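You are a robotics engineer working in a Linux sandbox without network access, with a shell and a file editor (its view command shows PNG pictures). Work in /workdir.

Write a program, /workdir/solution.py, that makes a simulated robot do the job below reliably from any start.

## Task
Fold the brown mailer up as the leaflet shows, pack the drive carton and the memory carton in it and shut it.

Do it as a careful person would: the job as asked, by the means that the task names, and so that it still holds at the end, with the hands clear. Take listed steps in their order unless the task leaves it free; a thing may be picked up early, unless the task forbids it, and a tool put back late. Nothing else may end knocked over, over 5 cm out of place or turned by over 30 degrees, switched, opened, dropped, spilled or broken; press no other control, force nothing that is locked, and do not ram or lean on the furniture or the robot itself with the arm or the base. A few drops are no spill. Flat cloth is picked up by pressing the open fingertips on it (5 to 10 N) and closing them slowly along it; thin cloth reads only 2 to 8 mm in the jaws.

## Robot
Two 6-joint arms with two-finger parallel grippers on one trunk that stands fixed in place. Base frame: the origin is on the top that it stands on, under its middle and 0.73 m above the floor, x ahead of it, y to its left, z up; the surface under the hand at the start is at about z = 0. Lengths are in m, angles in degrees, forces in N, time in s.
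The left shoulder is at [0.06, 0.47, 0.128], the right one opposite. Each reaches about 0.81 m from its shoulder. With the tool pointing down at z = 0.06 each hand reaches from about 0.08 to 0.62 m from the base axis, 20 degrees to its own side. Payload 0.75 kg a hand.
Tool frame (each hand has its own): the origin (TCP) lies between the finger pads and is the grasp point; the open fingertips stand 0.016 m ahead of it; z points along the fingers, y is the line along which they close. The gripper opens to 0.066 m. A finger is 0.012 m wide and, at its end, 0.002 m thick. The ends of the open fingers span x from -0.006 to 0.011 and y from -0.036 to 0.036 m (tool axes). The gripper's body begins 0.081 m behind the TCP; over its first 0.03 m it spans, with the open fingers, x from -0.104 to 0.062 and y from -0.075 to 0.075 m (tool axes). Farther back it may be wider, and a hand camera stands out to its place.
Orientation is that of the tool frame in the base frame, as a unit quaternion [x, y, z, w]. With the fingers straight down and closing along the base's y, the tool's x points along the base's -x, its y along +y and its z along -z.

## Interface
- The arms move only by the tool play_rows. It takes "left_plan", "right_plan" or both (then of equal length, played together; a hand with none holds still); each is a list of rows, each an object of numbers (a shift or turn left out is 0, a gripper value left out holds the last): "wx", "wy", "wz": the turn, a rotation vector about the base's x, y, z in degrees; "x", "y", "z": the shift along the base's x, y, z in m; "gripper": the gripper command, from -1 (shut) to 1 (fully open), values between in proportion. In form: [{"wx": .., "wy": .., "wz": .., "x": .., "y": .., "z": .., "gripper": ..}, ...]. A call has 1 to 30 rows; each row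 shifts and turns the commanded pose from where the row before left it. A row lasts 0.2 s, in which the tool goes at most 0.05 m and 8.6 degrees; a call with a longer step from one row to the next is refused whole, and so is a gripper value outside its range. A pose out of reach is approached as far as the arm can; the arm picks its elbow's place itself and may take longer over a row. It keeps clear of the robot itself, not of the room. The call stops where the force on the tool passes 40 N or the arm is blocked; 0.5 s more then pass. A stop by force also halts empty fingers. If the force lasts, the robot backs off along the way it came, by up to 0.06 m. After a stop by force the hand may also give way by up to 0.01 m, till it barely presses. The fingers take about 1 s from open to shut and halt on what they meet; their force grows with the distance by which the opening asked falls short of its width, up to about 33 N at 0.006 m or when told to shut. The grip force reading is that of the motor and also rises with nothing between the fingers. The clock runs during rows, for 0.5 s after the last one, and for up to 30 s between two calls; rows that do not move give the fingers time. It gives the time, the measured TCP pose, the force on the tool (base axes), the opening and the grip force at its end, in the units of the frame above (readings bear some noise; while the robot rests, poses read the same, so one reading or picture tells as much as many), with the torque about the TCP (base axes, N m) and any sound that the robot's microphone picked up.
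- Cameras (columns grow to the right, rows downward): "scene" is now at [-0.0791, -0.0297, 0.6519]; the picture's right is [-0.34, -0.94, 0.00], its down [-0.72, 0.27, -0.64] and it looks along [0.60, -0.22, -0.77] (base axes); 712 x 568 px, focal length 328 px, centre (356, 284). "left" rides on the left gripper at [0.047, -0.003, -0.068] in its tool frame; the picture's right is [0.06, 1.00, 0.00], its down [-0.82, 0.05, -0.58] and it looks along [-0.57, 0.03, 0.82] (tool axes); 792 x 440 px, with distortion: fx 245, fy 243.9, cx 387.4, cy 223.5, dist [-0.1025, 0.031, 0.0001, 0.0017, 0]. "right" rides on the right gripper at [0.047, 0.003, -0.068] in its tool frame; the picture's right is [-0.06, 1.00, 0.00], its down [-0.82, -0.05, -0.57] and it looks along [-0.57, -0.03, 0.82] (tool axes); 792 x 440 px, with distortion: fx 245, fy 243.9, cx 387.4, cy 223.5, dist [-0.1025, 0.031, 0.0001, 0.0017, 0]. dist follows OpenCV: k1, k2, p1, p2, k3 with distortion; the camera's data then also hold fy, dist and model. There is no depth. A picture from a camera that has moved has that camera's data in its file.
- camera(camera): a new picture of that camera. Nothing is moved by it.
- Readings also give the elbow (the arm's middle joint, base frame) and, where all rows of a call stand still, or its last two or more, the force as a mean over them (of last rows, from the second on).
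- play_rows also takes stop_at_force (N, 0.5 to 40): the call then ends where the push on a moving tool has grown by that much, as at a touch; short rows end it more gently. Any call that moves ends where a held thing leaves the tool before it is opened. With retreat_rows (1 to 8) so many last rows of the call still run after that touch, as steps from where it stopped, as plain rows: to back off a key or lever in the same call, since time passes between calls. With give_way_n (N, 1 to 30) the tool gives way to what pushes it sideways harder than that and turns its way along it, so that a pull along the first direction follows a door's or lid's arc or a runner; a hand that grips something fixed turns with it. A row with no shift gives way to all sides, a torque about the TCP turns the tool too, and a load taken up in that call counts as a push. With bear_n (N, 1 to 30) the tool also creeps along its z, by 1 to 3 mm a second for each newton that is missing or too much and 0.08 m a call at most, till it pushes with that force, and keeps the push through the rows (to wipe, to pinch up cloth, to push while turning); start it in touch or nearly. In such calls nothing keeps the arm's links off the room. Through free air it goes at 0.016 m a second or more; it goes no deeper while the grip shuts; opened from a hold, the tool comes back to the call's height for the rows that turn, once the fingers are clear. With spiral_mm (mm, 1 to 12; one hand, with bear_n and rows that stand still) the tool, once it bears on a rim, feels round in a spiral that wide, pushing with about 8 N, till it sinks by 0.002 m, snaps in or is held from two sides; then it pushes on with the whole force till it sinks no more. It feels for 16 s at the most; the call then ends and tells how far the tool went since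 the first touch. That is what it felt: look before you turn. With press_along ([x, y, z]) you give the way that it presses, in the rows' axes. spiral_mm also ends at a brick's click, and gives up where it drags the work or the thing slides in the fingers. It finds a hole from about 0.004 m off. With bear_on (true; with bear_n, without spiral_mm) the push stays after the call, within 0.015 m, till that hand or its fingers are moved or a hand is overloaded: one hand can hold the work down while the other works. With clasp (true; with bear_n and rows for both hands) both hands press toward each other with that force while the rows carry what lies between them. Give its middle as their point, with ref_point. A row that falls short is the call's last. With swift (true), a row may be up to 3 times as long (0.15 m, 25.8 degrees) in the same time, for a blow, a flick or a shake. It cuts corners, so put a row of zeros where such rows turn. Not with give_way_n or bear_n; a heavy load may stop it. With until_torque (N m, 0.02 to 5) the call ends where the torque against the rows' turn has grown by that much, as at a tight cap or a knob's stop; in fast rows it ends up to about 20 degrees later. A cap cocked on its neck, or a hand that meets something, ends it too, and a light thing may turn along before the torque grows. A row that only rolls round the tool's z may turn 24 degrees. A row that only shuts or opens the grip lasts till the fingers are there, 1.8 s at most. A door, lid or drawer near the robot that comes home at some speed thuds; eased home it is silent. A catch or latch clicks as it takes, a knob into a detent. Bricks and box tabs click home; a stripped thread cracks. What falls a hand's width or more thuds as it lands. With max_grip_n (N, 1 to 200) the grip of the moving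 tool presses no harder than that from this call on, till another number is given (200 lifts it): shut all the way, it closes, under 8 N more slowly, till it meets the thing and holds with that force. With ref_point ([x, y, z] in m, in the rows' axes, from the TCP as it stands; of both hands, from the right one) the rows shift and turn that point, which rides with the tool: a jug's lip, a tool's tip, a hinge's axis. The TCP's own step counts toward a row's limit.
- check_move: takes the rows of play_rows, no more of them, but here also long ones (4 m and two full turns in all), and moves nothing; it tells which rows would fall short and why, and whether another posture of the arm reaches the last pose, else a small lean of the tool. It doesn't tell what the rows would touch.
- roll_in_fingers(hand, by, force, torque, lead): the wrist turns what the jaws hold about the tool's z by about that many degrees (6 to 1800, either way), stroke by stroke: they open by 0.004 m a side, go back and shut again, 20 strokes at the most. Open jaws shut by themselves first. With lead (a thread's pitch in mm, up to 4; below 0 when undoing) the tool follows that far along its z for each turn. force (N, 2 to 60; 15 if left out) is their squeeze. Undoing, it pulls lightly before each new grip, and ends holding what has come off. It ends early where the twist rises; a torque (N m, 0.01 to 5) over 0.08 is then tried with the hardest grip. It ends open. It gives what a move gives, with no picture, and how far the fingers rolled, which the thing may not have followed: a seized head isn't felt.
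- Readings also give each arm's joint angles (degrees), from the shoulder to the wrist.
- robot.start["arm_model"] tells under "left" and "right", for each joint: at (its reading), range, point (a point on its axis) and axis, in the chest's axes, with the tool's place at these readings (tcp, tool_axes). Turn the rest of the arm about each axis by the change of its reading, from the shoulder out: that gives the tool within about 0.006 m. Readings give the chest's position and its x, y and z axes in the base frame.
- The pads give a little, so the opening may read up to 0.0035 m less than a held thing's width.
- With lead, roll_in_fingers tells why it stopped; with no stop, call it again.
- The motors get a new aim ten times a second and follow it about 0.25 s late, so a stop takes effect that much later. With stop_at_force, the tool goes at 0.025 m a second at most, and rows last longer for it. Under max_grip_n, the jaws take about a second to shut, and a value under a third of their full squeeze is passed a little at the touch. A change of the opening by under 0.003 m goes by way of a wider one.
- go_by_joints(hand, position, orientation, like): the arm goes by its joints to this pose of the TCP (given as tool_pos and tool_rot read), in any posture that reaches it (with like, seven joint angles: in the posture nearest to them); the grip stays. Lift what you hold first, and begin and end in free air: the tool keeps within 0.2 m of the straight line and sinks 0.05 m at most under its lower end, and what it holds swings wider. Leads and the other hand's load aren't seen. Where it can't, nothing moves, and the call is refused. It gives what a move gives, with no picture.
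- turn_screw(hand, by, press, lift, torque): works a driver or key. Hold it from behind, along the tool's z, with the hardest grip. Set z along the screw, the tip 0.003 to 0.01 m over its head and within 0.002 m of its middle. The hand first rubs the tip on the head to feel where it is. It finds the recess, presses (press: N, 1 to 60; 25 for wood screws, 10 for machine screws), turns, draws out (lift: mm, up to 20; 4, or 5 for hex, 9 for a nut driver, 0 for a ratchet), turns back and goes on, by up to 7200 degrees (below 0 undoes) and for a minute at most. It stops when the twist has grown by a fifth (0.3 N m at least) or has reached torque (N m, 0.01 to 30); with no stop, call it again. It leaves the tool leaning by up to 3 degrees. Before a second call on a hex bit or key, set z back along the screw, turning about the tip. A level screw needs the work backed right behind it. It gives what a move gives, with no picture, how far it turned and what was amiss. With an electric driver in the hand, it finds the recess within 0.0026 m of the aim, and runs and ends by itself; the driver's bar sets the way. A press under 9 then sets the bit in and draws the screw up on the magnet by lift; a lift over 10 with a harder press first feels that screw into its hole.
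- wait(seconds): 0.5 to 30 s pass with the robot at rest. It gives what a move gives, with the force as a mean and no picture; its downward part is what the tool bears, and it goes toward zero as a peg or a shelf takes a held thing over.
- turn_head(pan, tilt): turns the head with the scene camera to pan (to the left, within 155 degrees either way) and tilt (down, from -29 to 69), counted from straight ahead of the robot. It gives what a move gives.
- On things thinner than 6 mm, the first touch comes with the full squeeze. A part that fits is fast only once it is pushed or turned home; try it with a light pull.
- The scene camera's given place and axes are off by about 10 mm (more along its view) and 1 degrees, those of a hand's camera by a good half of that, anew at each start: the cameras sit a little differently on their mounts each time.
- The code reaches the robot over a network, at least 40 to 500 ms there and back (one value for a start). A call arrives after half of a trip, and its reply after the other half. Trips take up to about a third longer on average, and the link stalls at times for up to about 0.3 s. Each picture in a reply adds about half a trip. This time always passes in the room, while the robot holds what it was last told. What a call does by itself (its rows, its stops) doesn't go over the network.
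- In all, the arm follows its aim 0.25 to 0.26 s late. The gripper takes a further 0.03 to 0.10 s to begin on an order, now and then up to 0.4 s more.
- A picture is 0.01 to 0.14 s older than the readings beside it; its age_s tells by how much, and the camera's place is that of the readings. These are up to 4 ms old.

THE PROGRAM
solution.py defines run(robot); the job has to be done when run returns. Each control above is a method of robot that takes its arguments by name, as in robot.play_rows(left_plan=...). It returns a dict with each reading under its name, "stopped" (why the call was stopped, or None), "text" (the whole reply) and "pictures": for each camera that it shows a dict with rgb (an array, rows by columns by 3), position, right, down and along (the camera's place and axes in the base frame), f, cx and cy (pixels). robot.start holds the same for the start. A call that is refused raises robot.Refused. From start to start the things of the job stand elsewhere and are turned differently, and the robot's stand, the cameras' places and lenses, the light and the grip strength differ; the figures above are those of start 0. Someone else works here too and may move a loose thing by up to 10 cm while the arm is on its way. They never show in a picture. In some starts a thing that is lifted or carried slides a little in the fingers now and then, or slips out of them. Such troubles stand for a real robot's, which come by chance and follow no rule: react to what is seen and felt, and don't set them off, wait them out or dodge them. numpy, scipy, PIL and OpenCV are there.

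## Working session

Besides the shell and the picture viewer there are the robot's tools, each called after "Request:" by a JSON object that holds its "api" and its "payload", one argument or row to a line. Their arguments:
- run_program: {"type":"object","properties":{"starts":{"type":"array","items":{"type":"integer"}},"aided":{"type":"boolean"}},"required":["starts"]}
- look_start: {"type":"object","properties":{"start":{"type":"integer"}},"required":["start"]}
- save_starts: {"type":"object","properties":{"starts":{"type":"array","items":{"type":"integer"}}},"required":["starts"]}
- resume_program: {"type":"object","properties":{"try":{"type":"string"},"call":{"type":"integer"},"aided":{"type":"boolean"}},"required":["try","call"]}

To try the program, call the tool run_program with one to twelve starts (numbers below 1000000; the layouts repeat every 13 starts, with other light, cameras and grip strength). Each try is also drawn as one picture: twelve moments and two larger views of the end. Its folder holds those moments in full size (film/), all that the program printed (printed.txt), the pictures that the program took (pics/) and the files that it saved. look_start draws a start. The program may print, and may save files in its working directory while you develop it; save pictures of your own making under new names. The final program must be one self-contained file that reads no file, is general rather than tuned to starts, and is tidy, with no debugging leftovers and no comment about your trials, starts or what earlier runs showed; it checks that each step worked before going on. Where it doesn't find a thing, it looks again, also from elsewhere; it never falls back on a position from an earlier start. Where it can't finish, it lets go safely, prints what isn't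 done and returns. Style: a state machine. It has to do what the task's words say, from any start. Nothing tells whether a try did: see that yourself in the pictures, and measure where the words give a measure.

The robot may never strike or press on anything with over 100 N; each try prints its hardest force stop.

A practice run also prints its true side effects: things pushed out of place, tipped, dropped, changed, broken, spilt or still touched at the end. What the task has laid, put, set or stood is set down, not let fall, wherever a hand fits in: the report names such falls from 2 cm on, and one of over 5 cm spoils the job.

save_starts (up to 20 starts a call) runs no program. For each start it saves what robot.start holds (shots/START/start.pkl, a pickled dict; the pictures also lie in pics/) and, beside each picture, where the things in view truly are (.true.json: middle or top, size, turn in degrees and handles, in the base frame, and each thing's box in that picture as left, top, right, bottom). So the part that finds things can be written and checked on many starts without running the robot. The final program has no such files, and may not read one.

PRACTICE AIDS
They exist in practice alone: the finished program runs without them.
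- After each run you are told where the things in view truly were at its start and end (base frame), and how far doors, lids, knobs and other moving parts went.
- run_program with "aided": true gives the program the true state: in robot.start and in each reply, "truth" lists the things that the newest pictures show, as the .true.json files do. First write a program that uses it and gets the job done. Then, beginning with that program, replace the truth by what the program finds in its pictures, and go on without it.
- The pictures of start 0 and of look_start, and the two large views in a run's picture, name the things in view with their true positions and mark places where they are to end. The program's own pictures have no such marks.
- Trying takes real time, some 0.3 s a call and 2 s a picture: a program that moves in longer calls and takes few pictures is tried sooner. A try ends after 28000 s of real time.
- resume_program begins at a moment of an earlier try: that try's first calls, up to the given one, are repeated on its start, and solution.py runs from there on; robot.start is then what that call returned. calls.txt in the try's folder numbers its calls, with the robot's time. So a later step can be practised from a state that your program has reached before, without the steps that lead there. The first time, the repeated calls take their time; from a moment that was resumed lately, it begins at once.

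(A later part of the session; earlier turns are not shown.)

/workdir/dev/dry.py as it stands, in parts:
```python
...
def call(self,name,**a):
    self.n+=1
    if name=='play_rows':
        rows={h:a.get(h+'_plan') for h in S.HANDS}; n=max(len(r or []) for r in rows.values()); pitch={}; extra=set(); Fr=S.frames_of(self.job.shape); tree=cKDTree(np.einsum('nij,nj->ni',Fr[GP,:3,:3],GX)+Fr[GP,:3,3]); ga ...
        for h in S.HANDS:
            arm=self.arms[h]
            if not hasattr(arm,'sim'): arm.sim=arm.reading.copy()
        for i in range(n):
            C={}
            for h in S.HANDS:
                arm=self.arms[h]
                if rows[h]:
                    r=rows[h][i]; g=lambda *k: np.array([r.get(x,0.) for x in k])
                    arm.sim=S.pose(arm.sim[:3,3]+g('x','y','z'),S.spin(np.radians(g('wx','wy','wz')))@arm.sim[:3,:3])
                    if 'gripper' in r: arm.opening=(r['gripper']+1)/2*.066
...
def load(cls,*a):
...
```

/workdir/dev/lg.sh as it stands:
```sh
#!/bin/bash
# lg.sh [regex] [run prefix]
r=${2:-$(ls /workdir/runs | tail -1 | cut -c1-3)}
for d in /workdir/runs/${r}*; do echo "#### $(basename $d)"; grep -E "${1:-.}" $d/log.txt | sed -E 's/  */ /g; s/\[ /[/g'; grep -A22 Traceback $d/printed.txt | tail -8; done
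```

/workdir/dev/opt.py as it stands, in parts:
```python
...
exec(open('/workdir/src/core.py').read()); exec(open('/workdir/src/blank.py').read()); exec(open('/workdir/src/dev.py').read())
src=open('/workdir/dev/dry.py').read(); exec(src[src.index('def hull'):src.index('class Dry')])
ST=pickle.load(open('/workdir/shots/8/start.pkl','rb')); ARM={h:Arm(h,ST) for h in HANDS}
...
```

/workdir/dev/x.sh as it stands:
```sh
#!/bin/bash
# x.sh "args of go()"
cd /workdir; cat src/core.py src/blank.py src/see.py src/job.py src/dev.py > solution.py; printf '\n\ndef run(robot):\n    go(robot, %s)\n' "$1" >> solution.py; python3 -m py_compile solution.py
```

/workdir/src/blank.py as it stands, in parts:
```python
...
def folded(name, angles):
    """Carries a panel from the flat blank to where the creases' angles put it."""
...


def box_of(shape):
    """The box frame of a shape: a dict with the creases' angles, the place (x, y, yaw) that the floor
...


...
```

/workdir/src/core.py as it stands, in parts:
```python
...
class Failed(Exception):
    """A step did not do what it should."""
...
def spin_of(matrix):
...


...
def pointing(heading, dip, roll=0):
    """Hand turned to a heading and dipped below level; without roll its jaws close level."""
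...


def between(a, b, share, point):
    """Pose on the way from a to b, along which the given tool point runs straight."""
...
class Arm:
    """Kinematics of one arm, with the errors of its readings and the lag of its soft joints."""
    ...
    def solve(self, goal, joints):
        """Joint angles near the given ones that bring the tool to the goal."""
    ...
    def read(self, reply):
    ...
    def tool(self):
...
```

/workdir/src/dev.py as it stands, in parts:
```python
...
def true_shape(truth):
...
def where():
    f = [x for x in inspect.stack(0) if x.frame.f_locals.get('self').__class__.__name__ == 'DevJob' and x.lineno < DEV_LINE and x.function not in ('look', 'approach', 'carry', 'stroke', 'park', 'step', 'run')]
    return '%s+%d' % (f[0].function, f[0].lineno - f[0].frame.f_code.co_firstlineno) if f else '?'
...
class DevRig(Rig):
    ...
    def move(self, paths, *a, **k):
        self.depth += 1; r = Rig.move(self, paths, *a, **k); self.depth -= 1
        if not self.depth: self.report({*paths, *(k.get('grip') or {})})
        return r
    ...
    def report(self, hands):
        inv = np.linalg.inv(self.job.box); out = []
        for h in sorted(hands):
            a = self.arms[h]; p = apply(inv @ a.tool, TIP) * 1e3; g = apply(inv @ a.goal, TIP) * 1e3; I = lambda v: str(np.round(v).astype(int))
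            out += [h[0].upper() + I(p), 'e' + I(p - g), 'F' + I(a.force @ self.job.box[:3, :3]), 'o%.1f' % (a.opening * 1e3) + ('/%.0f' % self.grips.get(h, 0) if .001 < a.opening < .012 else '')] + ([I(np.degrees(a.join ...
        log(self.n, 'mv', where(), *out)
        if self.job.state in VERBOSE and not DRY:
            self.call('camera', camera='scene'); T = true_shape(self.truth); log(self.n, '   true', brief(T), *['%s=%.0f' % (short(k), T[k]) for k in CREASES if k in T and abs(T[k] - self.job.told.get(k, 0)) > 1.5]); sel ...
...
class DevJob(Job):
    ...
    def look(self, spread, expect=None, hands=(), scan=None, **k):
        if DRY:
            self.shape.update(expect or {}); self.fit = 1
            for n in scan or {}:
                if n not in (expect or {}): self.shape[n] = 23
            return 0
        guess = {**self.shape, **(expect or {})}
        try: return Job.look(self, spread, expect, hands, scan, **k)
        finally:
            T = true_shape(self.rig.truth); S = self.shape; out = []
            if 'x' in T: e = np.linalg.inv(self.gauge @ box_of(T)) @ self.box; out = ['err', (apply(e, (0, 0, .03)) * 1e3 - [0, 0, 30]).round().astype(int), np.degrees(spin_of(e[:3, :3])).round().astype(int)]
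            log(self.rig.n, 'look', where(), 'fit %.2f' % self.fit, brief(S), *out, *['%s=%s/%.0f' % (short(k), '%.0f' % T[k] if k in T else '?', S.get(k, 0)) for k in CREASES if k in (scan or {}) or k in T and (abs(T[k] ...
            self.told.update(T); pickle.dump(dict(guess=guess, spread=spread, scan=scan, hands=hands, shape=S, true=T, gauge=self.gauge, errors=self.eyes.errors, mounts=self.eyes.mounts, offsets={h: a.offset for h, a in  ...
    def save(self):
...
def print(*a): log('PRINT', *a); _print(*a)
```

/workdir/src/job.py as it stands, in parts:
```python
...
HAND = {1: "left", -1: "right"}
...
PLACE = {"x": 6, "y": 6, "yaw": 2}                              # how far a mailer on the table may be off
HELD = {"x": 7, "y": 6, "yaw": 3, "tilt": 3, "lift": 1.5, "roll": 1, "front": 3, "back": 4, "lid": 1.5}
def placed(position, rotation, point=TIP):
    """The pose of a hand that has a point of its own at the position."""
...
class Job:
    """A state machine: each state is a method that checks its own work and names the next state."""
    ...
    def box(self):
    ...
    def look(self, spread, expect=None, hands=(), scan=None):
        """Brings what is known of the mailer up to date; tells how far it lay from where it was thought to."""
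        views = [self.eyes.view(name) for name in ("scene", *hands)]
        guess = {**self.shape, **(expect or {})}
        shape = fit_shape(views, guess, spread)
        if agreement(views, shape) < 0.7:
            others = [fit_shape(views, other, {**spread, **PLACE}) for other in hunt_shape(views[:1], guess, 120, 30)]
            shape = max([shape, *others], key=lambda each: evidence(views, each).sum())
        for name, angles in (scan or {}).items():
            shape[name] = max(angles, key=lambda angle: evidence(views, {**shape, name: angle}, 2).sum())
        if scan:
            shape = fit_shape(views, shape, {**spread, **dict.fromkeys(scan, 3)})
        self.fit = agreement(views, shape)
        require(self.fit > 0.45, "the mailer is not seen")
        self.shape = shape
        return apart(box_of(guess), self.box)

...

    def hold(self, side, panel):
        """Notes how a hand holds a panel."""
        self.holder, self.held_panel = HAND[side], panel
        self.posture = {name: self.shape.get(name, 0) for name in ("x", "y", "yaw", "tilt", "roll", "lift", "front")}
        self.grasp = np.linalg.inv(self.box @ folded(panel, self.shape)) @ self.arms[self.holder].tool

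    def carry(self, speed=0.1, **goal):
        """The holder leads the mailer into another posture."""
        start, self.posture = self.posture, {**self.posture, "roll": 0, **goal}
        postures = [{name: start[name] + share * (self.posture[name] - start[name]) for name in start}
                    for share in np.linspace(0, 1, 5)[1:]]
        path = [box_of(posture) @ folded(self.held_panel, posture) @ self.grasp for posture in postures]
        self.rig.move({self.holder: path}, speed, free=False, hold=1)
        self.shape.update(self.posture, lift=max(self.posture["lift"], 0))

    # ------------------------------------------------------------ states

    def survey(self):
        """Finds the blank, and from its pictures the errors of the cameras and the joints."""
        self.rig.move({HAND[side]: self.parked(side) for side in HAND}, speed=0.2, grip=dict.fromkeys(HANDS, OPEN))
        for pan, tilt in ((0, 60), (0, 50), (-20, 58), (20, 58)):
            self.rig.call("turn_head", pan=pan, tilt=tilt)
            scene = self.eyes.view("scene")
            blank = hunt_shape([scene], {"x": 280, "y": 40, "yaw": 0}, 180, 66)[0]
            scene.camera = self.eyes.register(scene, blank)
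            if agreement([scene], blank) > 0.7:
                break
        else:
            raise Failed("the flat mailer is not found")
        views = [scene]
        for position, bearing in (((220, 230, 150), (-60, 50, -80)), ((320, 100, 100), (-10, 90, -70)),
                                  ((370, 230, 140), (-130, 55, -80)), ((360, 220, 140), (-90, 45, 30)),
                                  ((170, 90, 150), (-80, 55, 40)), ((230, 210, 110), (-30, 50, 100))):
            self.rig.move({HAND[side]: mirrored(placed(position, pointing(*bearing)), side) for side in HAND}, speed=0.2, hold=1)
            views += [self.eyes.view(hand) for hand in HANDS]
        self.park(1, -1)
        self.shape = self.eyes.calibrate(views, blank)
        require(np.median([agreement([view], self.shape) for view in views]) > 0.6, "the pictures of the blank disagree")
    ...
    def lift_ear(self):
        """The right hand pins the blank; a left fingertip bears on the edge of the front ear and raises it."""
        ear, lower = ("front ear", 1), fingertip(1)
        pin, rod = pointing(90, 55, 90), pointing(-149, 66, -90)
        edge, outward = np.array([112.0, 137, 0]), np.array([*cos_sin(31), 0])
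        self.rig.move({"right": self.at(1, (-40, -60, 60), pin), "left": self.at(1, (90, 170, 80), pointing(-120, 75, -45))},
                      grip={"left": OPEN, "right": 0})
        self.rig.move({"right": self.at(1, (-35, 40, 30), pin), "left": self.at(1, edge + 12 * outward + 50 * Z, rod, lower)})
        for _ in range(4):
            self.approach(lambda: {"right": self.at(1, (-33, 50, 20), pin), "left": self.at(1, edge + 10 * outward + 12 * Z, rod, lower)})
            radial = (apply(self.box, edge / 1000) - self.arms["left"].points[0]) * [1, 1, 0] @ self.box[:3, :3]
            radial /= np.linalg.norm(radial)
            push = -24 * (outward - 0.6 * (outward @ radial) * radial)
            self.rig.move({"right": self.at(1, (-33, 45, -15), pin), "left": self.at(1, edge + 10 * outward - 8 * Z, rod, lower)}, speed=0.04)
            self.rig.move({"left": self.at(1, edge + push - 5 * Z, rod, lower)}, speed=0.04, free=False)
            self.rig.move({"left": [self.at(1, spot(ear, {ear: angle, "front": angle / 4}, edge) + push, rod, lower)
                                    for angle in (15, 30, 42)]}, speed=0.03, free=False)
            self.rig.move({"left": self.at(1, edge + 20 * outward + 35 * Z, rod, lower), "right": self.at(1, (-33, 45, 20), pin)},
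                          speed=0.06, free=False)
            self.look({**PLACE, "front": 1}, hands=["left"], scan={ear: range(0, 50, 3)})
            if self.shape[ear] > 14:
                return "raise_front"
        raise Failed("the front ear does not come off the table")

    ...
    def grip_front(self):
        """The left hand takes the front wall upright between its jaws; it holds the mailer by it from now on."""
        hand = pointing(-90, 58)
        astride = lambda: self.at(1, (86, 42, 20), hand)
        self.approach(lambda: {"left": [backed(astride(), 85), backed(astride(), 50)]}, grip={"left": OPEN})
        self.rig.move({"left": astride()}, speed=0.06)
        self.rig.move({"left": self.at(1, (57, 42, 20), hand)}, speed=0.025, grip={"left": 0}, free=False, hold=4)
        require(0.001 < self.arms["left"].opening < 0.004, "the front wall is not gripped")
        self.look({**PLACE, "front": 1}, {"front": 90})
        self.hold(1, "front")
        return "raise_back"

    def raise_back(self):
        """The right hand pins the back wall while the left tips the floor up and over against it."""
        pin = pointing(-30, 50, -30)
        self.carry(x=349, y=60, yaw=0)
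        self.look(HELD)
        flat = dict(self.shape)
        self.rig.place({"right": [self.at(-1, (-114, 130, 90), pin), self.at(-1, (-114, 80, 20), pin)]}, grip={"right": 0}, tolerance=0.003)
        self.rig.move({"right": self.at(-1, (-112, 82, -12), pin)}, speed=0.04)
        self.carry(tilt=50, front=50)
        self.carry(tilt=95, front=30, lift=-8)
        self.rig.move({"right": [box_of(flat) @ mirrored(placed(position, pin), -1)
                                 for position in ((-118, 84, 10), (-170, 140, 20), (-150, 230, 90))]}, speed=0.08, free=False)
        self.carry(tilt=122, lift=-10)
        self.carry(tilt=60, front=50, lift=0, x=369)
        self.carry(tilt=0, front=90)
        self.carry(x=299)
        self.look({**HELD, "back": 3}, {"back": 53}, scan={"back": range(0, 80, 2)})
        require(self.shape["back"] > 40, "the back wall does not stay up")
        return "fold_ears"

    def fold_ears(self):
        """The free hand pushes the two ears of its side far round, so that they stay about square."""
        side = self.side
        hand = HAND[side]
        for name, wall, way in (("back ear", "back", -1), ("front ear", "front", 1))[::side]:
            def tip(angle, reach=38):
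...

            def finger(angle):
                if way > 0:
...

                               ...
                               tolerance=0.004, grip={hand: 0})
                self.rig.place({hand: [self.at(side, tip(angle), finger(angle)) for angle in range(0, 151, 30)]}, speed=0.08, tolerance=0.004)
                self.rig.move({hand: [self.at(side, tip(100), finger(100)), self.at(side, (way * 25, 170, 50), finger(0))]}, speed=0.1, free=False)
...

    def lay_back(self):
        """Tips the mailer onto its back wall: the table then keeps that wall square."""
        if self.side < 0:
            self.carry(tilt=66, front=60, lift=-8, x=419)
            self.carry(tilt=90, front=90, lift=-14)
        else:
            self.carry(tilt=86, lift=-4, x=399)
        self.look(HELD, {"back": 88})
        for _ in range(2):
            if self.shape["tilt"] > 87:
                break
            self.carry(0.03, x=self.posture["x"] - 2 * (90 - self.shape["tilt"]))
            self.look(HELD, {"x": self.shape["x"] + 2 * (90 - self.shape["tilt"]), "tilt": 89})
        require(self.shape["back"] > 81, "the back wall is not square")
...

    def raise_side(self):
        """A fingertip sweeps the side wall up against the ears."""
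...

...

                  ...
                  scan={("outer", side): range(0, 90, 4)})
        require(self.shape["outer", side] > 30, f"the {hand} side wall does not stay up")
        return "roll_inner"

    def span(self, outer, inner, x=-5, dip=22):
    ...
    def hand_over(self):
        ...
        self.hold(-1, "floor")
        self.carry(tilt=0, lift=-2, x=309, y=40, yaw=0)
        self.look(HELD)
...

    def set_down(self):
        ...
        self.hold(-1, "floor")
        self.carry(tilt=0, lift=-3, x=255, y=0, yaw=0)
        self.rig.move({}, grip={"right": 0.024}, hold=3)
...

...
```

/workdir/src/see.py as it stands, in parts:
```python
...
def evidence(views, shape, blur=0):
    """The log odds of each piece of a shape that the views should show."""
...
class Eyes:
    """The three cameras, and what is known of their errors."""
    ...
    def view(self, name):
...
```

View /workdir/pics/a.png

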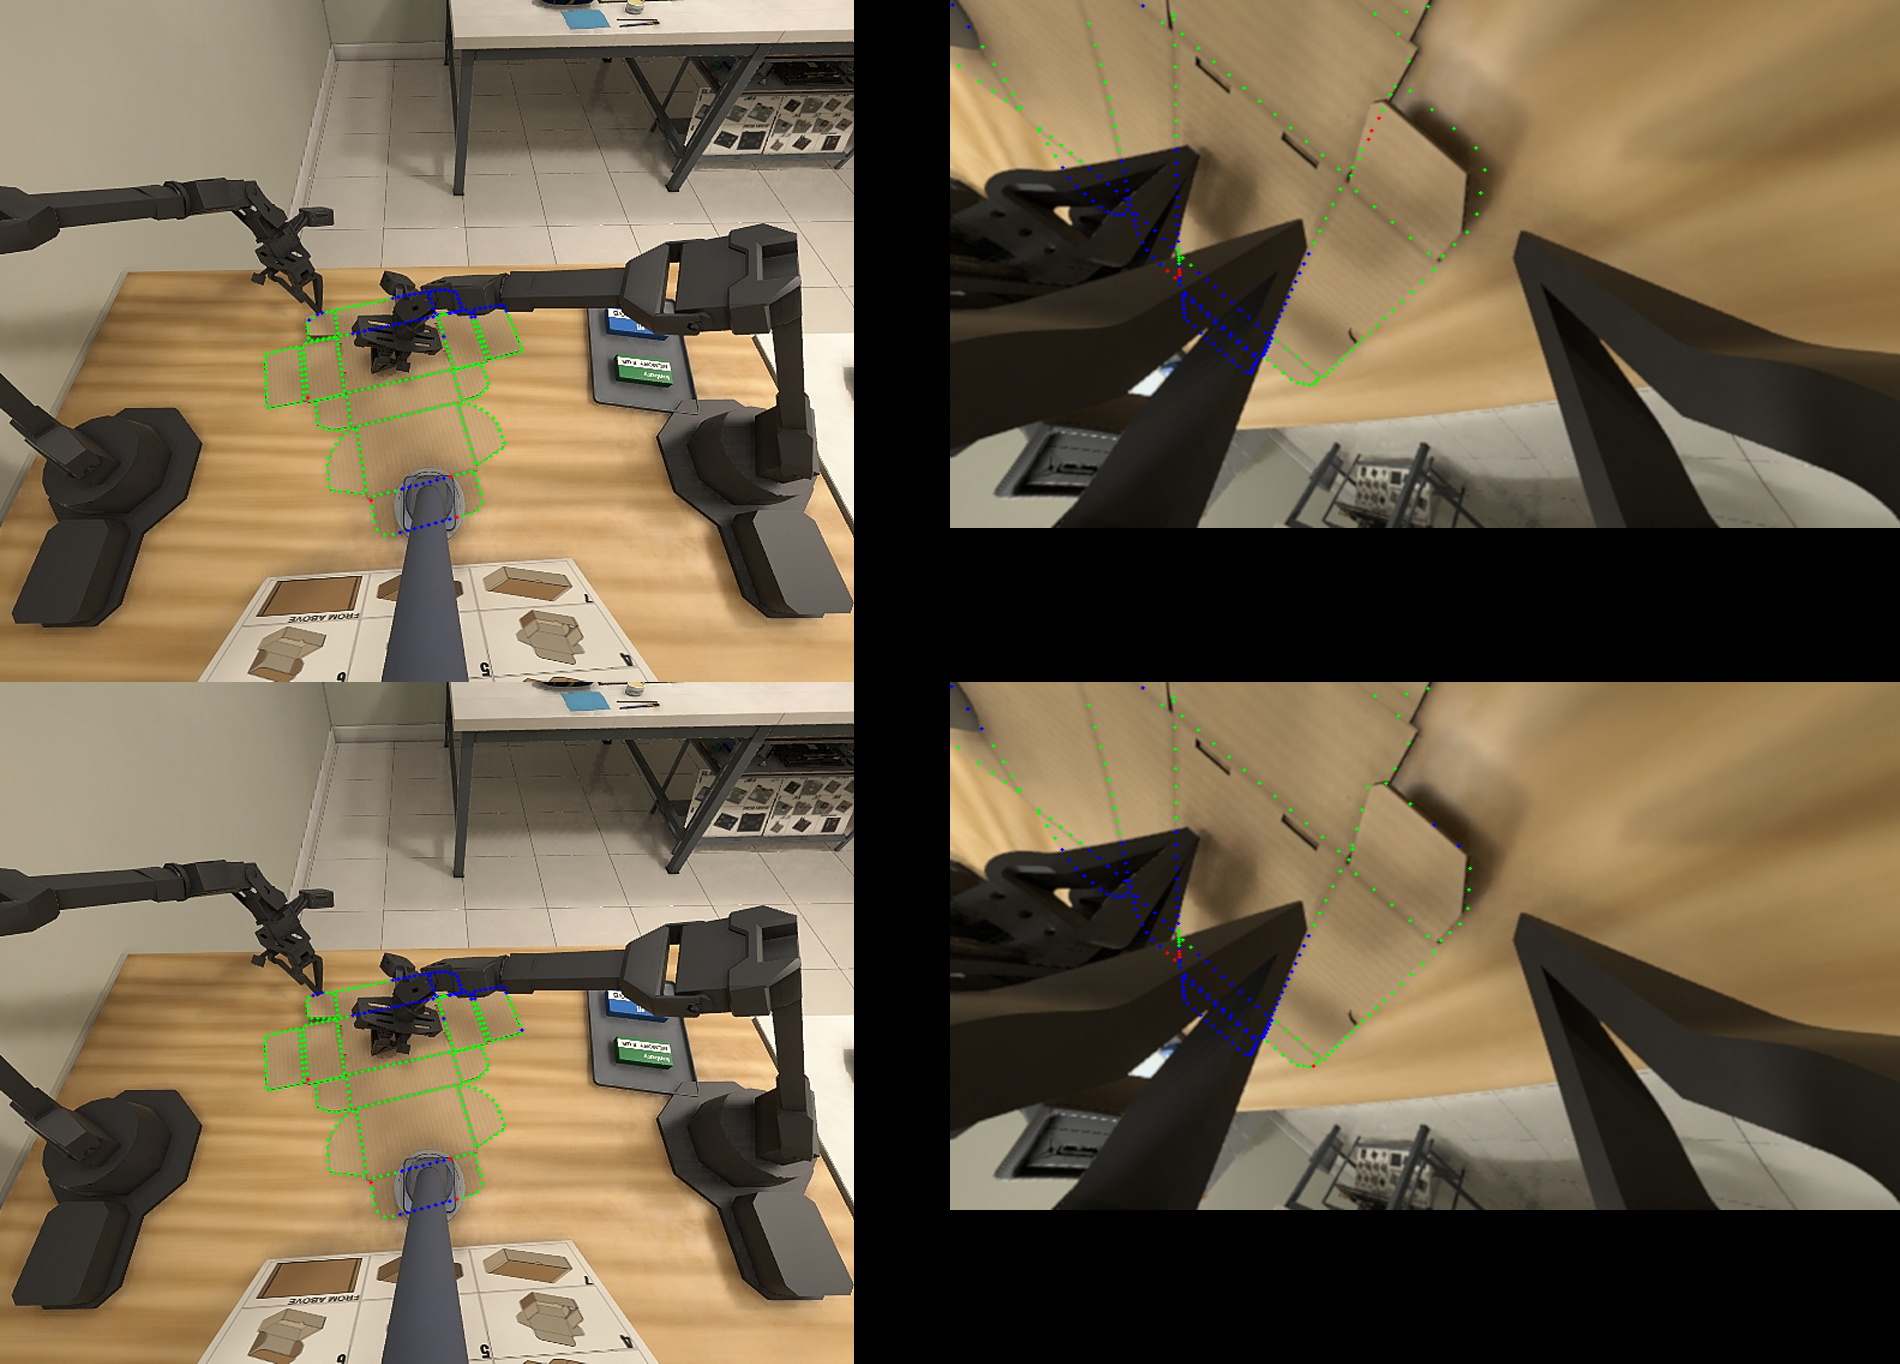

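```bash
cd /workdir; cat > dev/ex1.py <<'E'
import sys,pickle,types,numpy as np
np.set_printoptions(precision=0,suppress=True,linewidth=200)
S=types.ModuleType('S'); exec(''.join(open('/workdir/src/%s.py'%n).read() for n in ('core','blank','see','job')),S.__dict__)
st=pickle.load(open('/workdir/shots/8/start.pkl','rb')); A={h:S.Arm(h,st) for h in S.HANDS}
def trace(h,poses,q0=None):
    a=A[h]; q=a.solve(poses[0],np.radians([50,10,110,20,40,-40]) if q0 is None else q0); out=[]
    for p0,p1 in zip(poses,poses[1:]):
        for s in np.linspace(0,1,7)[1:]: q=a.solve(S.between(p0,p1,s,S.TIP),q); out.append(np.degrees(q))
    return np.array(out)
if __name__=='__main__':
  for d,y,z in ((50,35,28),(55,44,25),(60,50,25)):
    g=S.placed((57,y,z),S.pointing(-90,d)); g=np.linalg.inv(S.folded('front',{'front':90}))@g
    P=lambda x,y,yaw,t,f: S.box_of(dict(x=x,y=y,yaw=yaw,tilt=t))@S.folded('front',{'front':f})@g
    for x in (349,375,400):
      for yaw in (0,8):
        q=trace('left',[P(x,60,yaw,0,90),P(x,60,yaw,50,50),P(x,60,yaw,95,30),P(x,60,yaw,122,30),P(x,60,yaw,60,50),P(x,60,yaw,0,90)])
        r=trace('left',[P(299,60,0,0,90),P(x,60,yaw,40,60),P(x,60,yaw,78,45),P(x,60,yaw,78,78),P(x,60,yaw,90,90)])
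        print(d,x,yaw,'back',q[:,4].min().round(),q[17],'lay',r[:,4].min().round(),r[-1])
E
python3 dev/ex1.py
```

```text
50 349 0 back 5.0 [  91.   -1.  143. -112.   48.   72.] lay 7.0 [  81.   16.  144. -137.   75.   77.]
50 349 8 back 12.0 [ 95.   6. 134. -99.  55.  66.] lay 13.0 [  87.   19.  137. -123.   77.   70.]
50 375 0 back -44.0 [  85.   -1.  143. -119.   45.   74.] lay 4.0 [  75.   16.  143. -143.   74.   78.]
50 375 8 back 12.0 [  90.    6.  134. -104.   51.   67.] lay 12.0 [  82.   19.  136. -128.   75.   71.]
50 400 0 back -47.0 [  79.    0.  142. -125.   41.   76.] lay 4.0 [  70.   17.  142. -148.   72.   79.]
50 400 8 back 9.0 [  85.    6.  134. -108.   48.   68.] lay 11.0 [  77.   20.  135. -133.   73.   72.]
55 349 0 back 12.0 [  93.   -0.  142. -103.   50.   66.] lay 14.0 [  83.   16.  143. -130.   77.   74.]
55 349 8 back 19.0 [ 96.   6. 132. -92.  58.  61.] lay 20.0 [  88.   20.  136. -116.   79.   68.]
55 375 0 back 11.0 [  87.   -0.  142. -109.   47.   67.] lay 11.0 [  78.   17.  142. -135.   75.   76.]
55 375 8 back 18.0 [ 91.   6. 133. -96.  54.  62.] lay 19.0 [  83.   20.  135. -121.   77.   69.]
55 400 0 back 10.0 [  81.   -0.  141. -115.   43.   69.] lay 9.0 [  72.   17.  141. -141.   73.   77.]
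55 400 8 back 16.0 [  86.    6.  133. -100.   51.   62.] lay 18.0 [  78.   20.  134. -126.   74.   70.]
60 349 0 back 20.0 [ 95.   0. 139. -95.  54.  60.] lay 21.0 [  86.   17.  141. -122.   78.   72.]
60 349 8 back 26.0 [ 97.   7. 130. -85.  61.  57.] lay 27.0 [  90.   21.  133. -110.   81.   66.]
60 375 0 back 18.0 [  89.    0.  139. -100.   50.   60.] lay 19.0 [  80.   18.  141. -128.   76.   73.]
60 375 8 back 25.0 [ 93.   7. 130. -89.  58.  57.] lay 26.0 [  85.   21.  133. -114.   79.   66.]
60 400 0 back 17.0 [  83.    0.  139. -105.   46.   61.] lay 16.0 [  75.   18.  140. -133.   74.   74.]
60 400 8 back 23.0 [ 88.   7. 130. -92.  54.  57.] lay 25.0 [  80.   21.  132. -119.   76.   67.]
```

```bash
cd /workdir; cp src/job.py dev/job_v1.py; python3 - <<'E'
s=open('src/job.py').read()
def sub(a,b,new):
    global s
    i=s.index(a); j=s.index(b,i); s=s[:i]+new+s[j:]
def rep(a,b):
    global s
    assert a in s,a
    s=s.replace(a,b)
sub("    def hold(self, side, panel):","    # ------------------------------------------------------------ states",'''    def hold(self, side, panel):
        """Notes that a hand holds a panel."""
        self.holder, self.held_panel, self.sink = HAND[side], panel, 0

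    def carry(self, speed=0.1, sink=None, **goal):
        """The holder leads the mailer into another posture, aiming so many mm (sink) into the table."""
        def panel(posture):
            return box_of(posture) @ folded(self.held_panel, posture)

        start = {name: self.shape.get(name, 0) for name in ("x", "y", "yaw", "tilt", "roll", "lift", "front")}
        start["lift"] -= self.sink
        self.sink = self.sink if sink is None else sink
        goal = {**start, "roll": 0, "lift": -self.sink, **goal}
        grasp = np.linalg.inv(panel(start)) @ self.arms[self.holder].goal
        path = [panel({name: start[name] + share * (goal[name] - start[name]) for name in start}) @ grasp
                for share in np.linspace(0, 1, 5)[1:]]
        self.rig.move({self.holder: path}, speed, free=False, hold=2)
        self.shape.update(goal, lift=0)

    def lean(self, force=18):
        """The holder presses the tipped mailer down, so that the table keeps it from sliding."""
        for _ in range(4):
            lack = force - self.arms[self.holder].force[2]
            if lack > 2 and self.sink < 35:
                self.carry(0.03, sink=self.sink + min(lack, 10))

    def tip(self, tilt, **goal):
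        """Brings the mailer, lying on its back wall, to a tilt."""
        for _ in range(4):
            self.carry(0.05, tilt=tilt, **goal)
            self.lean()
            self.look({**HELD, "x": 12, "tilt": 5}, {"back": tilt} if self.side < 0 else {})
            if abs(self.shape["tilt"] - tilt) < 3:
                return
        raise Failed("the mailer does not lie on its back wall")

''')
rep('''key=lambda angle: evidence(views, {**shape, name: angle}, 2).sum())''','''key=lambda angle: evidence(views, {**shape, name: angle}, 2).sum()
                              - abs(angle - guess.get(name, 0)) / 5)''')
rep('''self.look({**PLACE, "front": 1}, hands=["left"], scan={ear: range(0, 50, 3)})
            if self.shape[ear] > 14:''','''self.look({**PLACE, "front": 1}, {ear: 28}, hands=["left"], scan={ear: range(0, 50, 3)})
            if self.shape[ear] > 17:''')
rep("hand = pointing(-90, 58)","hand = pointing(-90, 55)"); rep("(86, 42, 20)","(86, 44, 24)"); rep("(57, 42, 20)","(57, 44, 24)")
rep("self.carry(x=349, y=60, yaw=0)","self.carry(x=349, y=60, yaw=8)")
rep("self.carry(tilt=95, front=30, lift=-8)\n","self.carry(tilt=95, front=30, sink=8)\n        self.lean()\n")
rep("self.carry(tilt=122, lift=-10)","self.carry(tilt=120)")
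rep("self.carry(tilt=60, front=50, lift=0, x=369)","self.carry(tilt=60, front=50, sink=0, x=369)")
rep("self.carry(x=299)","self.carry(x=299, yaw=0)")
rep("for angle in range(0, 151, 30)]","for angle in (0, 30, 60, 90, 120, 155)]")
sub("    def lay_back(self):","    def raise_side",'''    def lay_back(self):
        """Tips the mailer onto its back wall, short of square: the ears then stand clear of the side wall's crease."""
        if self.side < 0:
            self.carry(tilt=40, front=60, x=385, y=60, yaw=8)
            self.carry(tilt=78, front=45, sink=8)
            self.lean()
            self.tip(78, front=76)
        else:
            self.carry(tilt=86, sink=4, x=399)
            self.look(HELD)
        return "raise_side"

''')
rep('''side wall does not stay up")
''','''side wall does not stay up")
        self.tip(90, **({"front": 90} if side < 0 else {}))
''')
rep("self.carry(tilt=0, lift=-2, x=309, y=40, yaw=0)","self.carry(tilt=0, sink=2, x=309, y=0, yaw=0)")
rep("self.carry(tilt=0, lift=-3, x=255, y=0, yaw=0)","self.carry(tilt=0, sink=3, x=255, y=0, yaw=0)")
rep("""        self.look(HELD)
        self.hold(-1, "floor")
        self.carry(tilt=0, sink=3""","""        self.look(HELD)
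        self.carry(tilt=0, sink=3""")
open('src/job.py','w').write(s)
s=open('src/dev.py').read()
rep("'stroke', 'park',","'stroke', 'lean', 'tip', 'park',")
rep("self.report({*paths, *(k.get('grip') or {})})","self.report({*paths, *(k.get('grip') or {})})")
rep("        for h in sorted(hands):\n","        for h in sorted({*hands, *([self.job.holder] if self.job.holder and self.job.state in VERBOSE else [])}):\n")
rep("'e' + I(p - g),","'e' + I(p - g), *(['r' + I(np.degrees(spin_of(a.tool[:3, :3] @ a.goal[:3, :3].T)) @ self.job.box[:3, :3])] if h == self.job.holder else []),")
rep("""        try: return Job.look(self, spread, expect, hands, scan, **k)
""","""        seen = []; view = Eyes.view.__get__(self.eyes); self.eyes.view = lambda n: (seen.append(view(n)), seen[-1])[1]
        try: return Job.look(self, spread, expect, hands, scan, **k)
""")
rep("            T = true_shape(self.rig.truth); S = self.shape; out = []\n","            del self.eyes.view; T = true_shape(self.rig.truth); S = self.shape; out = []\n")
rep("pickle.dump(dict(guess=guess,","pickle.dump(dict(cameras=[v.camera for v in seen], guess=guess,")
open('src/dev.py','w').write(s)
s=open('dev/dry.py').read()
rep("            for h in S.HANDS:\n                if rows[h]:\n                    dp=","            if self.job.holder: self.arms[self.job.holder].force=np.array([0,0,1.2*self.job.sink])\n            for h in S.HANDS:\n                if rows[h]:\n                    dp=")
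open('dev/dry.py','w').write(s)
E
dev/x.sh "until=('set_down',)"; GAP=.03 python3 dev/dry.py v | grep -E 'WARN|roll_inner|PRINT' | sed -E 's/  */ /g; s/\[ /[/g; s/e\[[^]]*\] F\[[^]]*\]//g'
```

```text
10 WARN align+13 gap 28 L.d405/R.d405 row 9/10
11 WARN align+15 gap 28 L.d405/R.d405 row 3/4
12 WARN align+16 left pitch 13 gap 22 L.d405/R.d405 row 4/14
13 WARN align+17 gap 28 L.d405/R.d405 row 0/3
32 WARN grip_front+5 l.cam/l.fe
33 WARN grip_front+6 l.cam/l.fe
36 WARN raise_back+7 right body low 10
41 WARN raise_back+13 left post
63 == roll_inner clock 0
64 WARN roll_inner+6 right pitch 9
64 mv roll_inner+6 R[-5 -192 42]  o49.2 [57 3 146 -163 30 170]
65 WARN roll_inner+9 right limit [67. 13. 141. -160. 43. 170.]
65 mv roll_inner+9 R[-5 -121 63]  o49.6 [67 13 141 -160 43 170]
66 mv roll_inner+11 R[-5 -77 59]  o50.8 [79 20 127 -122 46 150]
67 mv roll_inner+13 R[-12 -82 30]  o36.3 [79 24 116 -99 49 135]
68 mv roll_inner+15 R[-18 -89 12]  o23.0 [79 30 105 -81 57 127]
69 mv roll_inner+16 R[-18 -95 32]  o10.5/0 [81 28 108 -81 59 129]
72 WARN seat_tabs+6 right post gap 10 L.d405/R.wrist row 7/10
73 WARN seat_tabs+8 right post gap 23 L.d405/R.wrist row 0/6
80 WARN fold_ears+16 l.rail/l.w
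81 WARN fold_ears+18 l.cam/l.w l.rail/l.w
96 == roll_inner clock 0
97 mv roll_inner+6 L[-5 192 42]  o49.2 [60 -3 154 -147 35 163]
98 mv roll_inner+9 L[-5 121 63]  o49.6 [70 9 148 -147 48 166]
99 mv roll_inner+11 L[-5 77 59]  o50.8 [81 17 132 -113 52 149]
100 mv roll_inner+13 L[-12 82 30]  o36.3 [79 21 122 -94 54 138]
101 mv roll_inner+15 L[-18 89 12]  o23.0 [78 27 111 -78 62 132]
102 mv roll_inner+16 L[-18 95 32]  o10.5/0 [81 26 113 -77 63 134]
105 WARN seat_tabs+6 gap 10 L.rail/R.rail row 7/10
106 WARN seat_tabs+8 gap 18 L.rail/R.rail row 0/6
```

```bash
cd /workdir; python3 - <<'E'
s=open('src/job.py').read()
def rep(a,b):
    global s
    assert a in s,a
    s=s.replace(a,b)
rep("self.carry(x=349, y=60, yaw=8)","self.carry(x=365, y=60, yaw=8)")
rep("""            self.carry(tilt=78, front=45, sink=8)
""","""            self.carry(tilt=70, front=65, sink=4)
            self.carry(x=405, yaw=0)
""")
rep("self.carry(tilt=60, front=50, sink=0, x=369)","self.carry(tilt=60, front=50, sink=0, x=375)")
open('src/job.py','w').write(s)
E
dev/x.sh "until=('hand_over',)"; GAP=.02 python3 dev/dry.py;  dev/x.sh "verbose=('raise_back','lay_back','raise_side','roll_inner'), until=('hand_over',)"
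```

```text
12 WARN align+16 left pitch 13
32 WARN grip_front+5 l.cam/l.fe
33 WARN grip_front+6 l.cam/l.fe
36 WARN raise_back+7 right body low 10
54 WARN lay_back+5 left pitch 7
55 WARN lay_back+6 left pitch 7
56 WARN lay_back+7 left pitch 11
73 WARN seat_tabs+6 gap 10 L.d405/R.wrist row 7/10
```

Request:
{"api": "resume_program", "payload": {
  "try": "076_start8",
  "call": 66,
  "aided": true
}}

```text
start 8: the program ran to its end; ended at 313 s after 118 calls; force stops 4, the hardest at 40 N; side effects: mailer front is still touched; picture: runs/081_start8/film.png
truly, at the start (base frame, m): brown mailer middle [0.331, 0.002, 0.002], turned 82.0 degrees; drive carton middle [0.315, -0.391, 0.013], turned 81.0 degrees; brown mailer inside top [0.327, 0.003, 0.003], turned 82.0 degrees; memory carton middle [0.216, -0.375, 0.013], turned 81.0 degrees; order tray middle [0.266, -0.383, 0.006], turned 81.0 degrees; brown mailer right inner wall middle [0.357, 0.2, 0.002], turned to 0.0 degrees (shut 90.0, open 0.0); brown mailer left inner wall middle [0.304, -0.195, 0.002], turned to 0.0 degrees (shut 90.0, open 0.0); brown mailer left wall top middle [0.309, -0.161, 0.002], turned to 0.0 degrees (shut 90.0, open 0.0); brown mailer right wall top middle [0.353, 0.166, 0.002], turned to 0.0 degrees (shut 90.0, open 0.0); brown mailer left outer wall middle [0.313, -0.127, 0.002], turned to -0.0 degrees (shut 90.0, open 0.0); brown mailer right outer wall middle [0.348, 0.131, 0.002], turned to -0.0 degrees (shut 90.0, open 0.0); brown mailer left front ear middle [0.403, -0.13, 0.002], turned to -0.0 degrees (shut 90.0, open 0.0); brown mailer right front ear middle [0.435, 0.11, 0.002], turned to -0.0 degrees (shut 90.0, open 0.0); brown mailer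 right back ear middle [0.259, 0.134, 0.002], turned to 0.0 degrees (shut 90.0, open 0.0); brown mailer left back ear middle [0.226, -0.106, 0.002], turned to 0.0 degrees (shut 90.0, open 0.0)
truly, at the end (base frame, m): brown mailer middle [0.361, 0.027, 0.068], turned 84.0 degrees; drive carton middle [0.315, -0.391, 0.013], turned 81.0 degrees; brown mailer inside top [0.36, 0.027, 0.064], turned 84.0 degrees; memory carton middle [0.216, -0.375, 0.013], turned 81.0 degrees; brown mailer left back ear middle [0.322, -0.071, 0.039], turned to 77.4 degrees (shut 90.0, open 0.0); brown mailer front wall middle [0.326, 0.034, 0.127], turned to 86.9 degrees (shut 90.0, open 0.0); brown mailer left outer wall middle [0.351, -0.102, 0.075], turned to -9.1 degrees (shut 90.0, open 0.0); brown mailer left front ear middle [0.317, -0.064, 0.105], turned to 85.1 degrees (shut 90.0, open 0.0); brown mailer right front ear middle [0.34, 0.146, 0.103], turned to 43.7 degrees (shut 90.0, open 0.0); brown mailer left wall top middle [0.353, -0.137, 0.077], turned to -0.8 degrees (shut 90.0, open 0.0); brown mailer left lid wing middle [0.232, -0.072, 0.012], turned to 0.8 degrees (shut 90.0, open 0.0); brown mailer back wall middle [0.333, 0.027, 0.008], turned to 91.5 degrees (shut 90.0, open 0.0); brown mailer left inner wall middle [0.355, -0.171, 0.079], turned to -0.5 degrees (shut 90.0, open 0.0); brown mailer right outer wall middle [0.374, 0.156, 0.062], turned to 2.4 degrees (shut 90.0, open 0.0); brown mailer lid middle [0.245, 0.037, 0.006], turned to 2.0 degrees (shut 90.0, open 0.0); brown mailer right wall top middle [0.377, 0.191, 0.06], turned to -0.0 degrees (shut 90.0, open 0.0)
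truly, parts that move: brown mailer right inner wall turns from 90 (shut) to 0 (open) degrees: 0 at the start, 0 to 0 on the way, -0 at the end; brown mailer left inner wall turns from 90 (shut) to 0 (open) degrees: 0 at the start, -0.6 to 0.1 on the way, -0.5 at the end; brown mailer left wall top turns from 90 (shut) to 0 (open) degrees: 0 at the start, -0.8 to 0.1 on the way, -0.8 at the end; brown mailer right wall top turns from 90 (shut) to 0 (open) degrees: 0 at the start, 0 to 0 on the way, -0 at the end; brown mailer left outer wall turns from 90 (shut) to 0 (open) degrees: -0 at the start, -20.7 to 0.6 on the way, -9.1 at the end; brown mailer right outer wall turns from 90 (shut) to 0 (open) degrees: -0 at the start, -0.5 to 2.4 on the way, 2.4 at the end; brown mailer left front ear turns from 90 (shut) to 0 (open) degrees: -0 at the start, -0 to 165.6 on the way, 85.1 at the end; brown mailer right front ear turns from 90 (shut) to 0 (open) degrees: -0 at the start, -0 to 81 on the way, 43.7 at the end
```

```bash
cd /workdir; dev/lg.sh
```

```text
#### 081_start8
resumed 076_start8 66 off 1.5
66 == grip_front clock 138
67 mv grip_front+4 L[86 74 63] e[0 1 -2] F[-6 10 3] o66.1
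68 look grip_front+4 fit 1.10 (260 59 y12.3 t0 l0 r0) err [0 -1 0] [0 0 0]
69 mv grip_front+4 L[86 73 63] e[0 0 -1] F[-3 4 -6] o66.1
70 mv grip_front+5 L[85 42 27] e[-1 -2 3] F[-4 8 4] o66.1
71 mv grip_front+6 L[61 42 36] e[4 -2 12] F[11 -9 6] o1.9/31
72 look grip_front+8 fit 1.13 (263 60 y12.7 t0 l0 r0) err [0 -1 0] [0 0 0] F=90/90
72 == raise_back clock 148
73 mv raise_back+3 L[154 11 35] e[-3 -4 11] r[-1 1 0] F[-13 9 10] o2.2/31
74 true (364 54 y7.5 t0 l0 r-0) F=87
75 look raise_back+4 fit 1.16 (356 56 y7.6 t0 l0 r0) err [0 0 0] [0 0 0]
78 mv raise_back+6 L[62 42 35] e[-2 -5 11] r[-1 0 0] F[-9 5 10] o2.2/31 R[-115 -79 20] e[-1 1 0] F[-2 -2 -7] o0.1
79 true (364 54 y7.5 t0 l0 r-0)
80 mv raise_back+7 L[63 42 35] e[-1 -4 12] r[-1 0 0] F[-8 5 11] o1.9/31 R[-109 -77 7] e[3 5 19] F[-6 -3 22] o0.1
81 true (366 56 y6.9 t0 l0 r-0)
82 mv raise_back+8 L[22 53 110] e[5 6 -3] r[0 0 1] F[14 -11 1] o1.9/31
83 true (360 62 y10.4 t38 l4 r-0) F=65 B=34 Lid=4
84 mv raise_back+9 L[42 48 105] e[14 1 5] r[-1 -1 1] F[10 -7 0] o2.1/31
85 true (360 63 y10.4 t84 l-0 r-0) F=47 B=84 Lid=1
86 mv raise_back+10 L[83 47 3] e[21 1 -7] r[-1 -2 2] F[21 6 -2] o2.4/31
87 true (359 62 y10.4 t82 l0 r-0) F=52
88 mv raise_back+11 L[83 47 3] e[21 1 -7] r[-1 -2 2] F[20 8 -3] o3.0/31 R[42 -229 84] e[6 2 -1] F[-3 12 -7] o0.1
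89 true (359 62 y10.4 t82 l0 r-0)
90 mv raise_back+13 L[56 42 74] e[10 -5 5] r[-3 -1 1] F[9 -2 3] o2.1/30
91 true (386 63 y9.8 t128 l1 r-0) F=29 B=127
92 mv raise_back+14 L[15 44 -129] e[4 0 -5] r[1 0 1] F[3 10 7] o1.9/31
93 true (386 59 y9.8 t55 l0 r-0) F=58 B=54
94 mv raise_back+15 L[32 44 -87] e[12 -3 6] r[0 0 2] F[5 11 18] o1.9/31
95 true (387 57 y8.6 t0 l0 r-0) F=90 B=52
96 mv raise_back+16 L[0 49 37] e[7 1 14] r[-2 -1 1] F[14 -8 8] o1.9/31
97 true (320 60 y1.1 t0 l0 r-0) F=93
98 look raise_back+17 fit 1.16 (313 62 y1.5 t0 l0 r0) err [1 -1 0] [0 0 0] B=52/52
98 == fold_ears clock 184
100 mv fold_ears+16 R[78 -128 38] e[1 0 -1] F[-13 -9 0] o0.1
101 mv fold_ears+18 R[35 -62 36] e[-2 0 -2] F[-16 -16 3] o0.1
102 mv fold_ears+19 R[25 -168 47] e[0 2 -3] F[12 9 -6] o0.1
104 look fold_ears+20 fit 1.17 (312 63 y2.3 t-0 l-1 r0) err [2 0 -2] [0 0 1] r.fe=85/83
106 !! fold_ears+16 stopped in row 1 (right hand): the force on the tool passed its limit at 40 N []
108 mv fold_ears+16 R[-96 -128 16] e[2 -1 -1] F[4 4 3] o0.1
110 mv fold_ears+18 R[-67 -63 41] e[0 0 -2] F[10 11 -4] o0.1
111 mv fold_ears+19 R[-28 -169 47] e[-3 1 -3] F[11 9 -7] o0.1
113 look fold_ears+20 fit 1.21 (324 74 y1.2 t0 l-1 r-0) err [1 0 -1] [0 0 0] B=41/40 r.be=77/75
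114 mv fold_ears+22 R[44 -249 120] e[4 1 0] F[0 0 -8] o0.1
114 == lay_back clock 220
115 mv lay_back+3 L[85 21 104] e[18 9 7] r[-1 -2 1] F[0 1 -8] o1.8/31
116 true (390 51 y8.6 t35 l1 r-0) F=66
117 mv lay_back+4 L[40 36 73] e[21 9 -6] r[-2 -2 1] F[5 -6 0] o1.8/31
118 true (376 51 y8.0 t52 l1 r-0) F=84 B=52
119 mv lay_back+5 L[70 39 -4] e[15 8 -11] r[-1 -1 2] F[-3 0 4] o1.8/31
120 true (390 53 y-0.6 t53 l0 r-1)
121 mv lay_back+6 L[59 36 15] e[21 9 -11] r[-2 -2 2] F[9 -1 -1] o1.8/31
122 true (389 54 y-1.1 t50 l0 r-0) F=87
123 mv lay_back+6 L[51 37 11] e[22 10 -12] r[-1 -2 3] F[9 2 -1] o1.9/31
124 true (380 55 y-0.6 t43 l0 r-0) F=92
125 mv lay_back+6 L[49 36 8] e[30 9 -11] r[-2 -3 4] F[15 -2 -1] o2.5/31
126 true (379 55 y-1.7 t42 l0 r-0)
127 mv lay_back+6 L[49 37 6] e[34 10 -11] r[-1 -3 4] F[13 3 1] o2.6/32
128 true (378 55 y-1.1 t40 l1 r-0)
129 mv lay_back+7 L[53 36 23] e[48 9 -7] r[-3 -4 5] F[31 7 11] o8.8/31
130 true (378 55 y-1.1 t49 l-0 r-0)
131 look lay_back+7 fit 1.07 (370 57 y-0.7 t71 l-0 r0) err [-16 0 21] [0 -22 0] F=92/76 B=52/74
132 mv lay_back+7 L[66 39 1] e[50 9 -7] r[-3 -4 5] F[34 9 10] o9.3/32
133 true (378 54 y-1.1 t55 l0 r-0) B=55
134 look lay_back+7 fit 0.97 (369 57 y-0.5 t79 l-1 r-0) err [-17 0 21] [1 -24 0] F=92/76 B=55/79
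134 == raise_side clock 243
136 mv raise_side+9 L[65 39 -15] e[49 9 -12] r[-2 -5 5] F[33 9 8] o9.3/31 R[33 -199 -25] e[-2 1 0] F[-5 1 -5] o0.1
137 true (377 54 y-1.1 t55 l0 r-0)
138 mv raise_side+12 L[65 39 -15] e[49 9 -12] r[-2 -5 5] F[35 9 7] o9.3/31 R[34 -199 -5] e[-3 -1 0] F[2 10 -15] o0.1
139 true (377 54 y-1.1 t55 l0 r-0)
140 mv raise_side+12 L[65 39 -14] e[49 9 -12] r[-2 -5 5] F[33 8 8] o9.3/31 R[37 -195 32] e[0 -1 2] F[3 10 -14] o0.1
141 true (377 53 y-1.1 t55 l0 r-0)
142 mv raise_side+12 L[65 39 -14] e[49 9 -12] r[-2 -5 5] F[33 9 8] o9.3/31 R[36 -181 60] e[-1 -3 -1] F[4 11 -14] o0.1
143 true (377 53 y-1.1 t55 l0 r-0)
144 mv raise_side+12 L[65 38 -14] e[49 8 -12] r[-2 -5 5] F[33 7 8] o9.3/31 R[36 -155 80] e[-1 -5 -1] F[2 11 -12] o0.1
145 true (377 53 y-1.1 t55 l0 r-0)
146 mv raise_side+12 L[65 38 -14] e[49 8 -12] r[-2 -5 5] F[32 7 7] o9.3/31 R[39 -111 85] e[2 -4 -1] F[-2 -13 7] o0.1
147 true (377 53 y-1.1 t55 l0 r-0)
148 mv raise_side+13 L[65 38 -14] e[49 8 -12] r[-2 -5 5] F[32 9 8] o9.3/31 R[33 -174 70] e[-2 1 0] F[0 11 -10] o0.1
149 true (377 53 y-1.1 t55 l0 r-0)
150 look raise_side+14 fit 1.08 (368 53 y-1.4 t76 l-0 r-0) err [-14 -1 19] [0 -21 0] F=92/71 B=56/76 r.S=0/88
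151 !! raise_side+17 stopped in row 5 (left hand): the force on the tool passed its limit at 40 N []
152 !! raise_side+17 stopped in row 11 (left hand): the force on the tool passed its limit at 40 N []
153 !! raise_side+17 stopped in row 12 (left hand): the force on the tool passed its limit at 40 N []
153 mv raise_side+17 L[50 23 35] e[0 0 0] r[0 0 0] F[-3 -5 -3] o2.8/31
154 true (425 35 y-1.1 t100 l3 r-0) B=96 Lid=3 r.be=74 r.S=-21
155 look raise_side+17 fit 1.14 (415 38 y-0.6 t97 l-0 r1) err [-2 0 0] [0 3 -1]
156 mv raise_side+17 L[66 38 23] e[3 -5 6] r[-2 1 0] F[-7 -5 2] o2.1/31
157 true (420 25 y-2.9 t91 l5 r-2) F=91 B=89 r.S=-9
158 look raise_side+17 fit 1.10 (412 31 y-1.5 t88 l0 r-0) err [-3 1 -3] [1 3 -1]
158 == roll_inner clock 272
160 mv roll_inner+6 L[62 42 40] e[3 -4 6] r[-2 1 0] F[-5 -4 1] o2.1/31 R[-5 -191 42] e[0 1 0] F[3 -10 3] o49.7
161 true (420 25 y-2.9 t91 l5 r-2)
162 mv roll_inner+9 L[62 42 40] e[3 -4 6] r[-2 1 0] F[-4 -3 0] o2.1/31 R[-4 -121 63] e[1 0 0] F[6 -11 3] o49.7
163 true (420 25 y-2.9 t91 l6 r-2)
164 look roll_inner+10 fit 1.21 (412 30 y-1.7 t88 l1 r-1) err [-3 1 -3] [1 3 -1] r.S=-9/91 r.top=-1/5
165 mv roll_inner+11 L[62 42 41] e[4 -4 6] r[-2 1 0] F[-4 -2 0] o2.1/31 R[-9 -79 63] e[-4 -2 4] F[5 -14 1] o50.7
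166 true (420 25 y-2.9 t91 l6 r-2) Lid=2 r.be=87
167 look roll_inner+12 fit 1.14 (412 31 y-1.7 t88 l1 r-1) err [-3 1 -3] [1 3 -1] r.S=-9/91 r.top=-1/57
168 mv roll_inner+13 L[62 41 40] e[4 -4 5] r[-2 1 0] F[-3 -2 0] o2.1/31 R[-18 -84 41] e[-6 -3 11] F[3 -15 3] o35.9
169 true (421 26 y-2.9 t91 l6 r-2)
170 look roll_inner+14 fit 1.23 (413 31 y-1.6 t88 l1 r-1) err [-3 1 -2] [1 3 -1] r.S=-9/91 r.top=-1/82 r.in=-0/41
172 mv roll_inner+15 L[63 41 40] e[4 -3 5] r[-2 1 0] F[-3 -2 0] o2.1/31 R[-17 -87 11] e[1 1 -1] F[-1 10 -1] o23.2
173 true (421 26 y-2.9 t91 l7 r-2) r.be=88
174 mv roll_inner+16 L[63 41 40] e[4 -3 5] r[-2 1 0] F[-2 -1 0] o2.1/31 R[-22 -98 29] e[-4 -3 -3] F[-7 16 -4] o11.0/0
175 true (421 26 y-2.9 t91 l7 r-2) r.be=82
176 look roll_inner+17 fit 1.22 (413 31 y-1.6 t88 l1 r-1) err [-4 1 -3] [1 2 -1] r.S=-9/90 r.top=-1/78 r.in=-0/100
177 mv seat_tabs+3 L[63 40 40] e[5 -4 5] r[-2 1 0] F[-1 -1 0] o2.1/32 R[-23 -99 31] e[-4 -3 -2] F[-2 9 -2] o2.0/31
178 true (421 25 y-2.9 t91 l7 r-2) r.be=88
179 mv seat_tabs+4 L[64 40 41] e[5 -4 5] r[-2 1 0] F[-1 -1 0] o2.1/31 R[-22 -99 31] e[-4 -4 -2] F[-1 8 -3] o2.6/11
180 true (421 25 y-2.9 t91 l7 r-2)
181 mv seat_tabs+6 L[64 40 41] e[5 -4 5] r[-2 1 0] F[-1 -1 0] o2.0/31 R[-21 -101 35] e[2 2 2] F[3 -20 4] o7.1/12
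182 true (423 17 y-6.3 t94 l8 r-3) F=87 B=91 r.be=90
183 mv seat_tabs+8 L[64 40 41] e[5 -4 5] r[-2 1 0] F[-1 0 -1] o2.0/31 R[-25 -100 29] e[-3 -1 -2] F[-7 17 -1] o20.3
184 true (423 17 y-6.3 t94 l8 r-3) r.be=77
184 == until hand_over
184 == end clock 313
```

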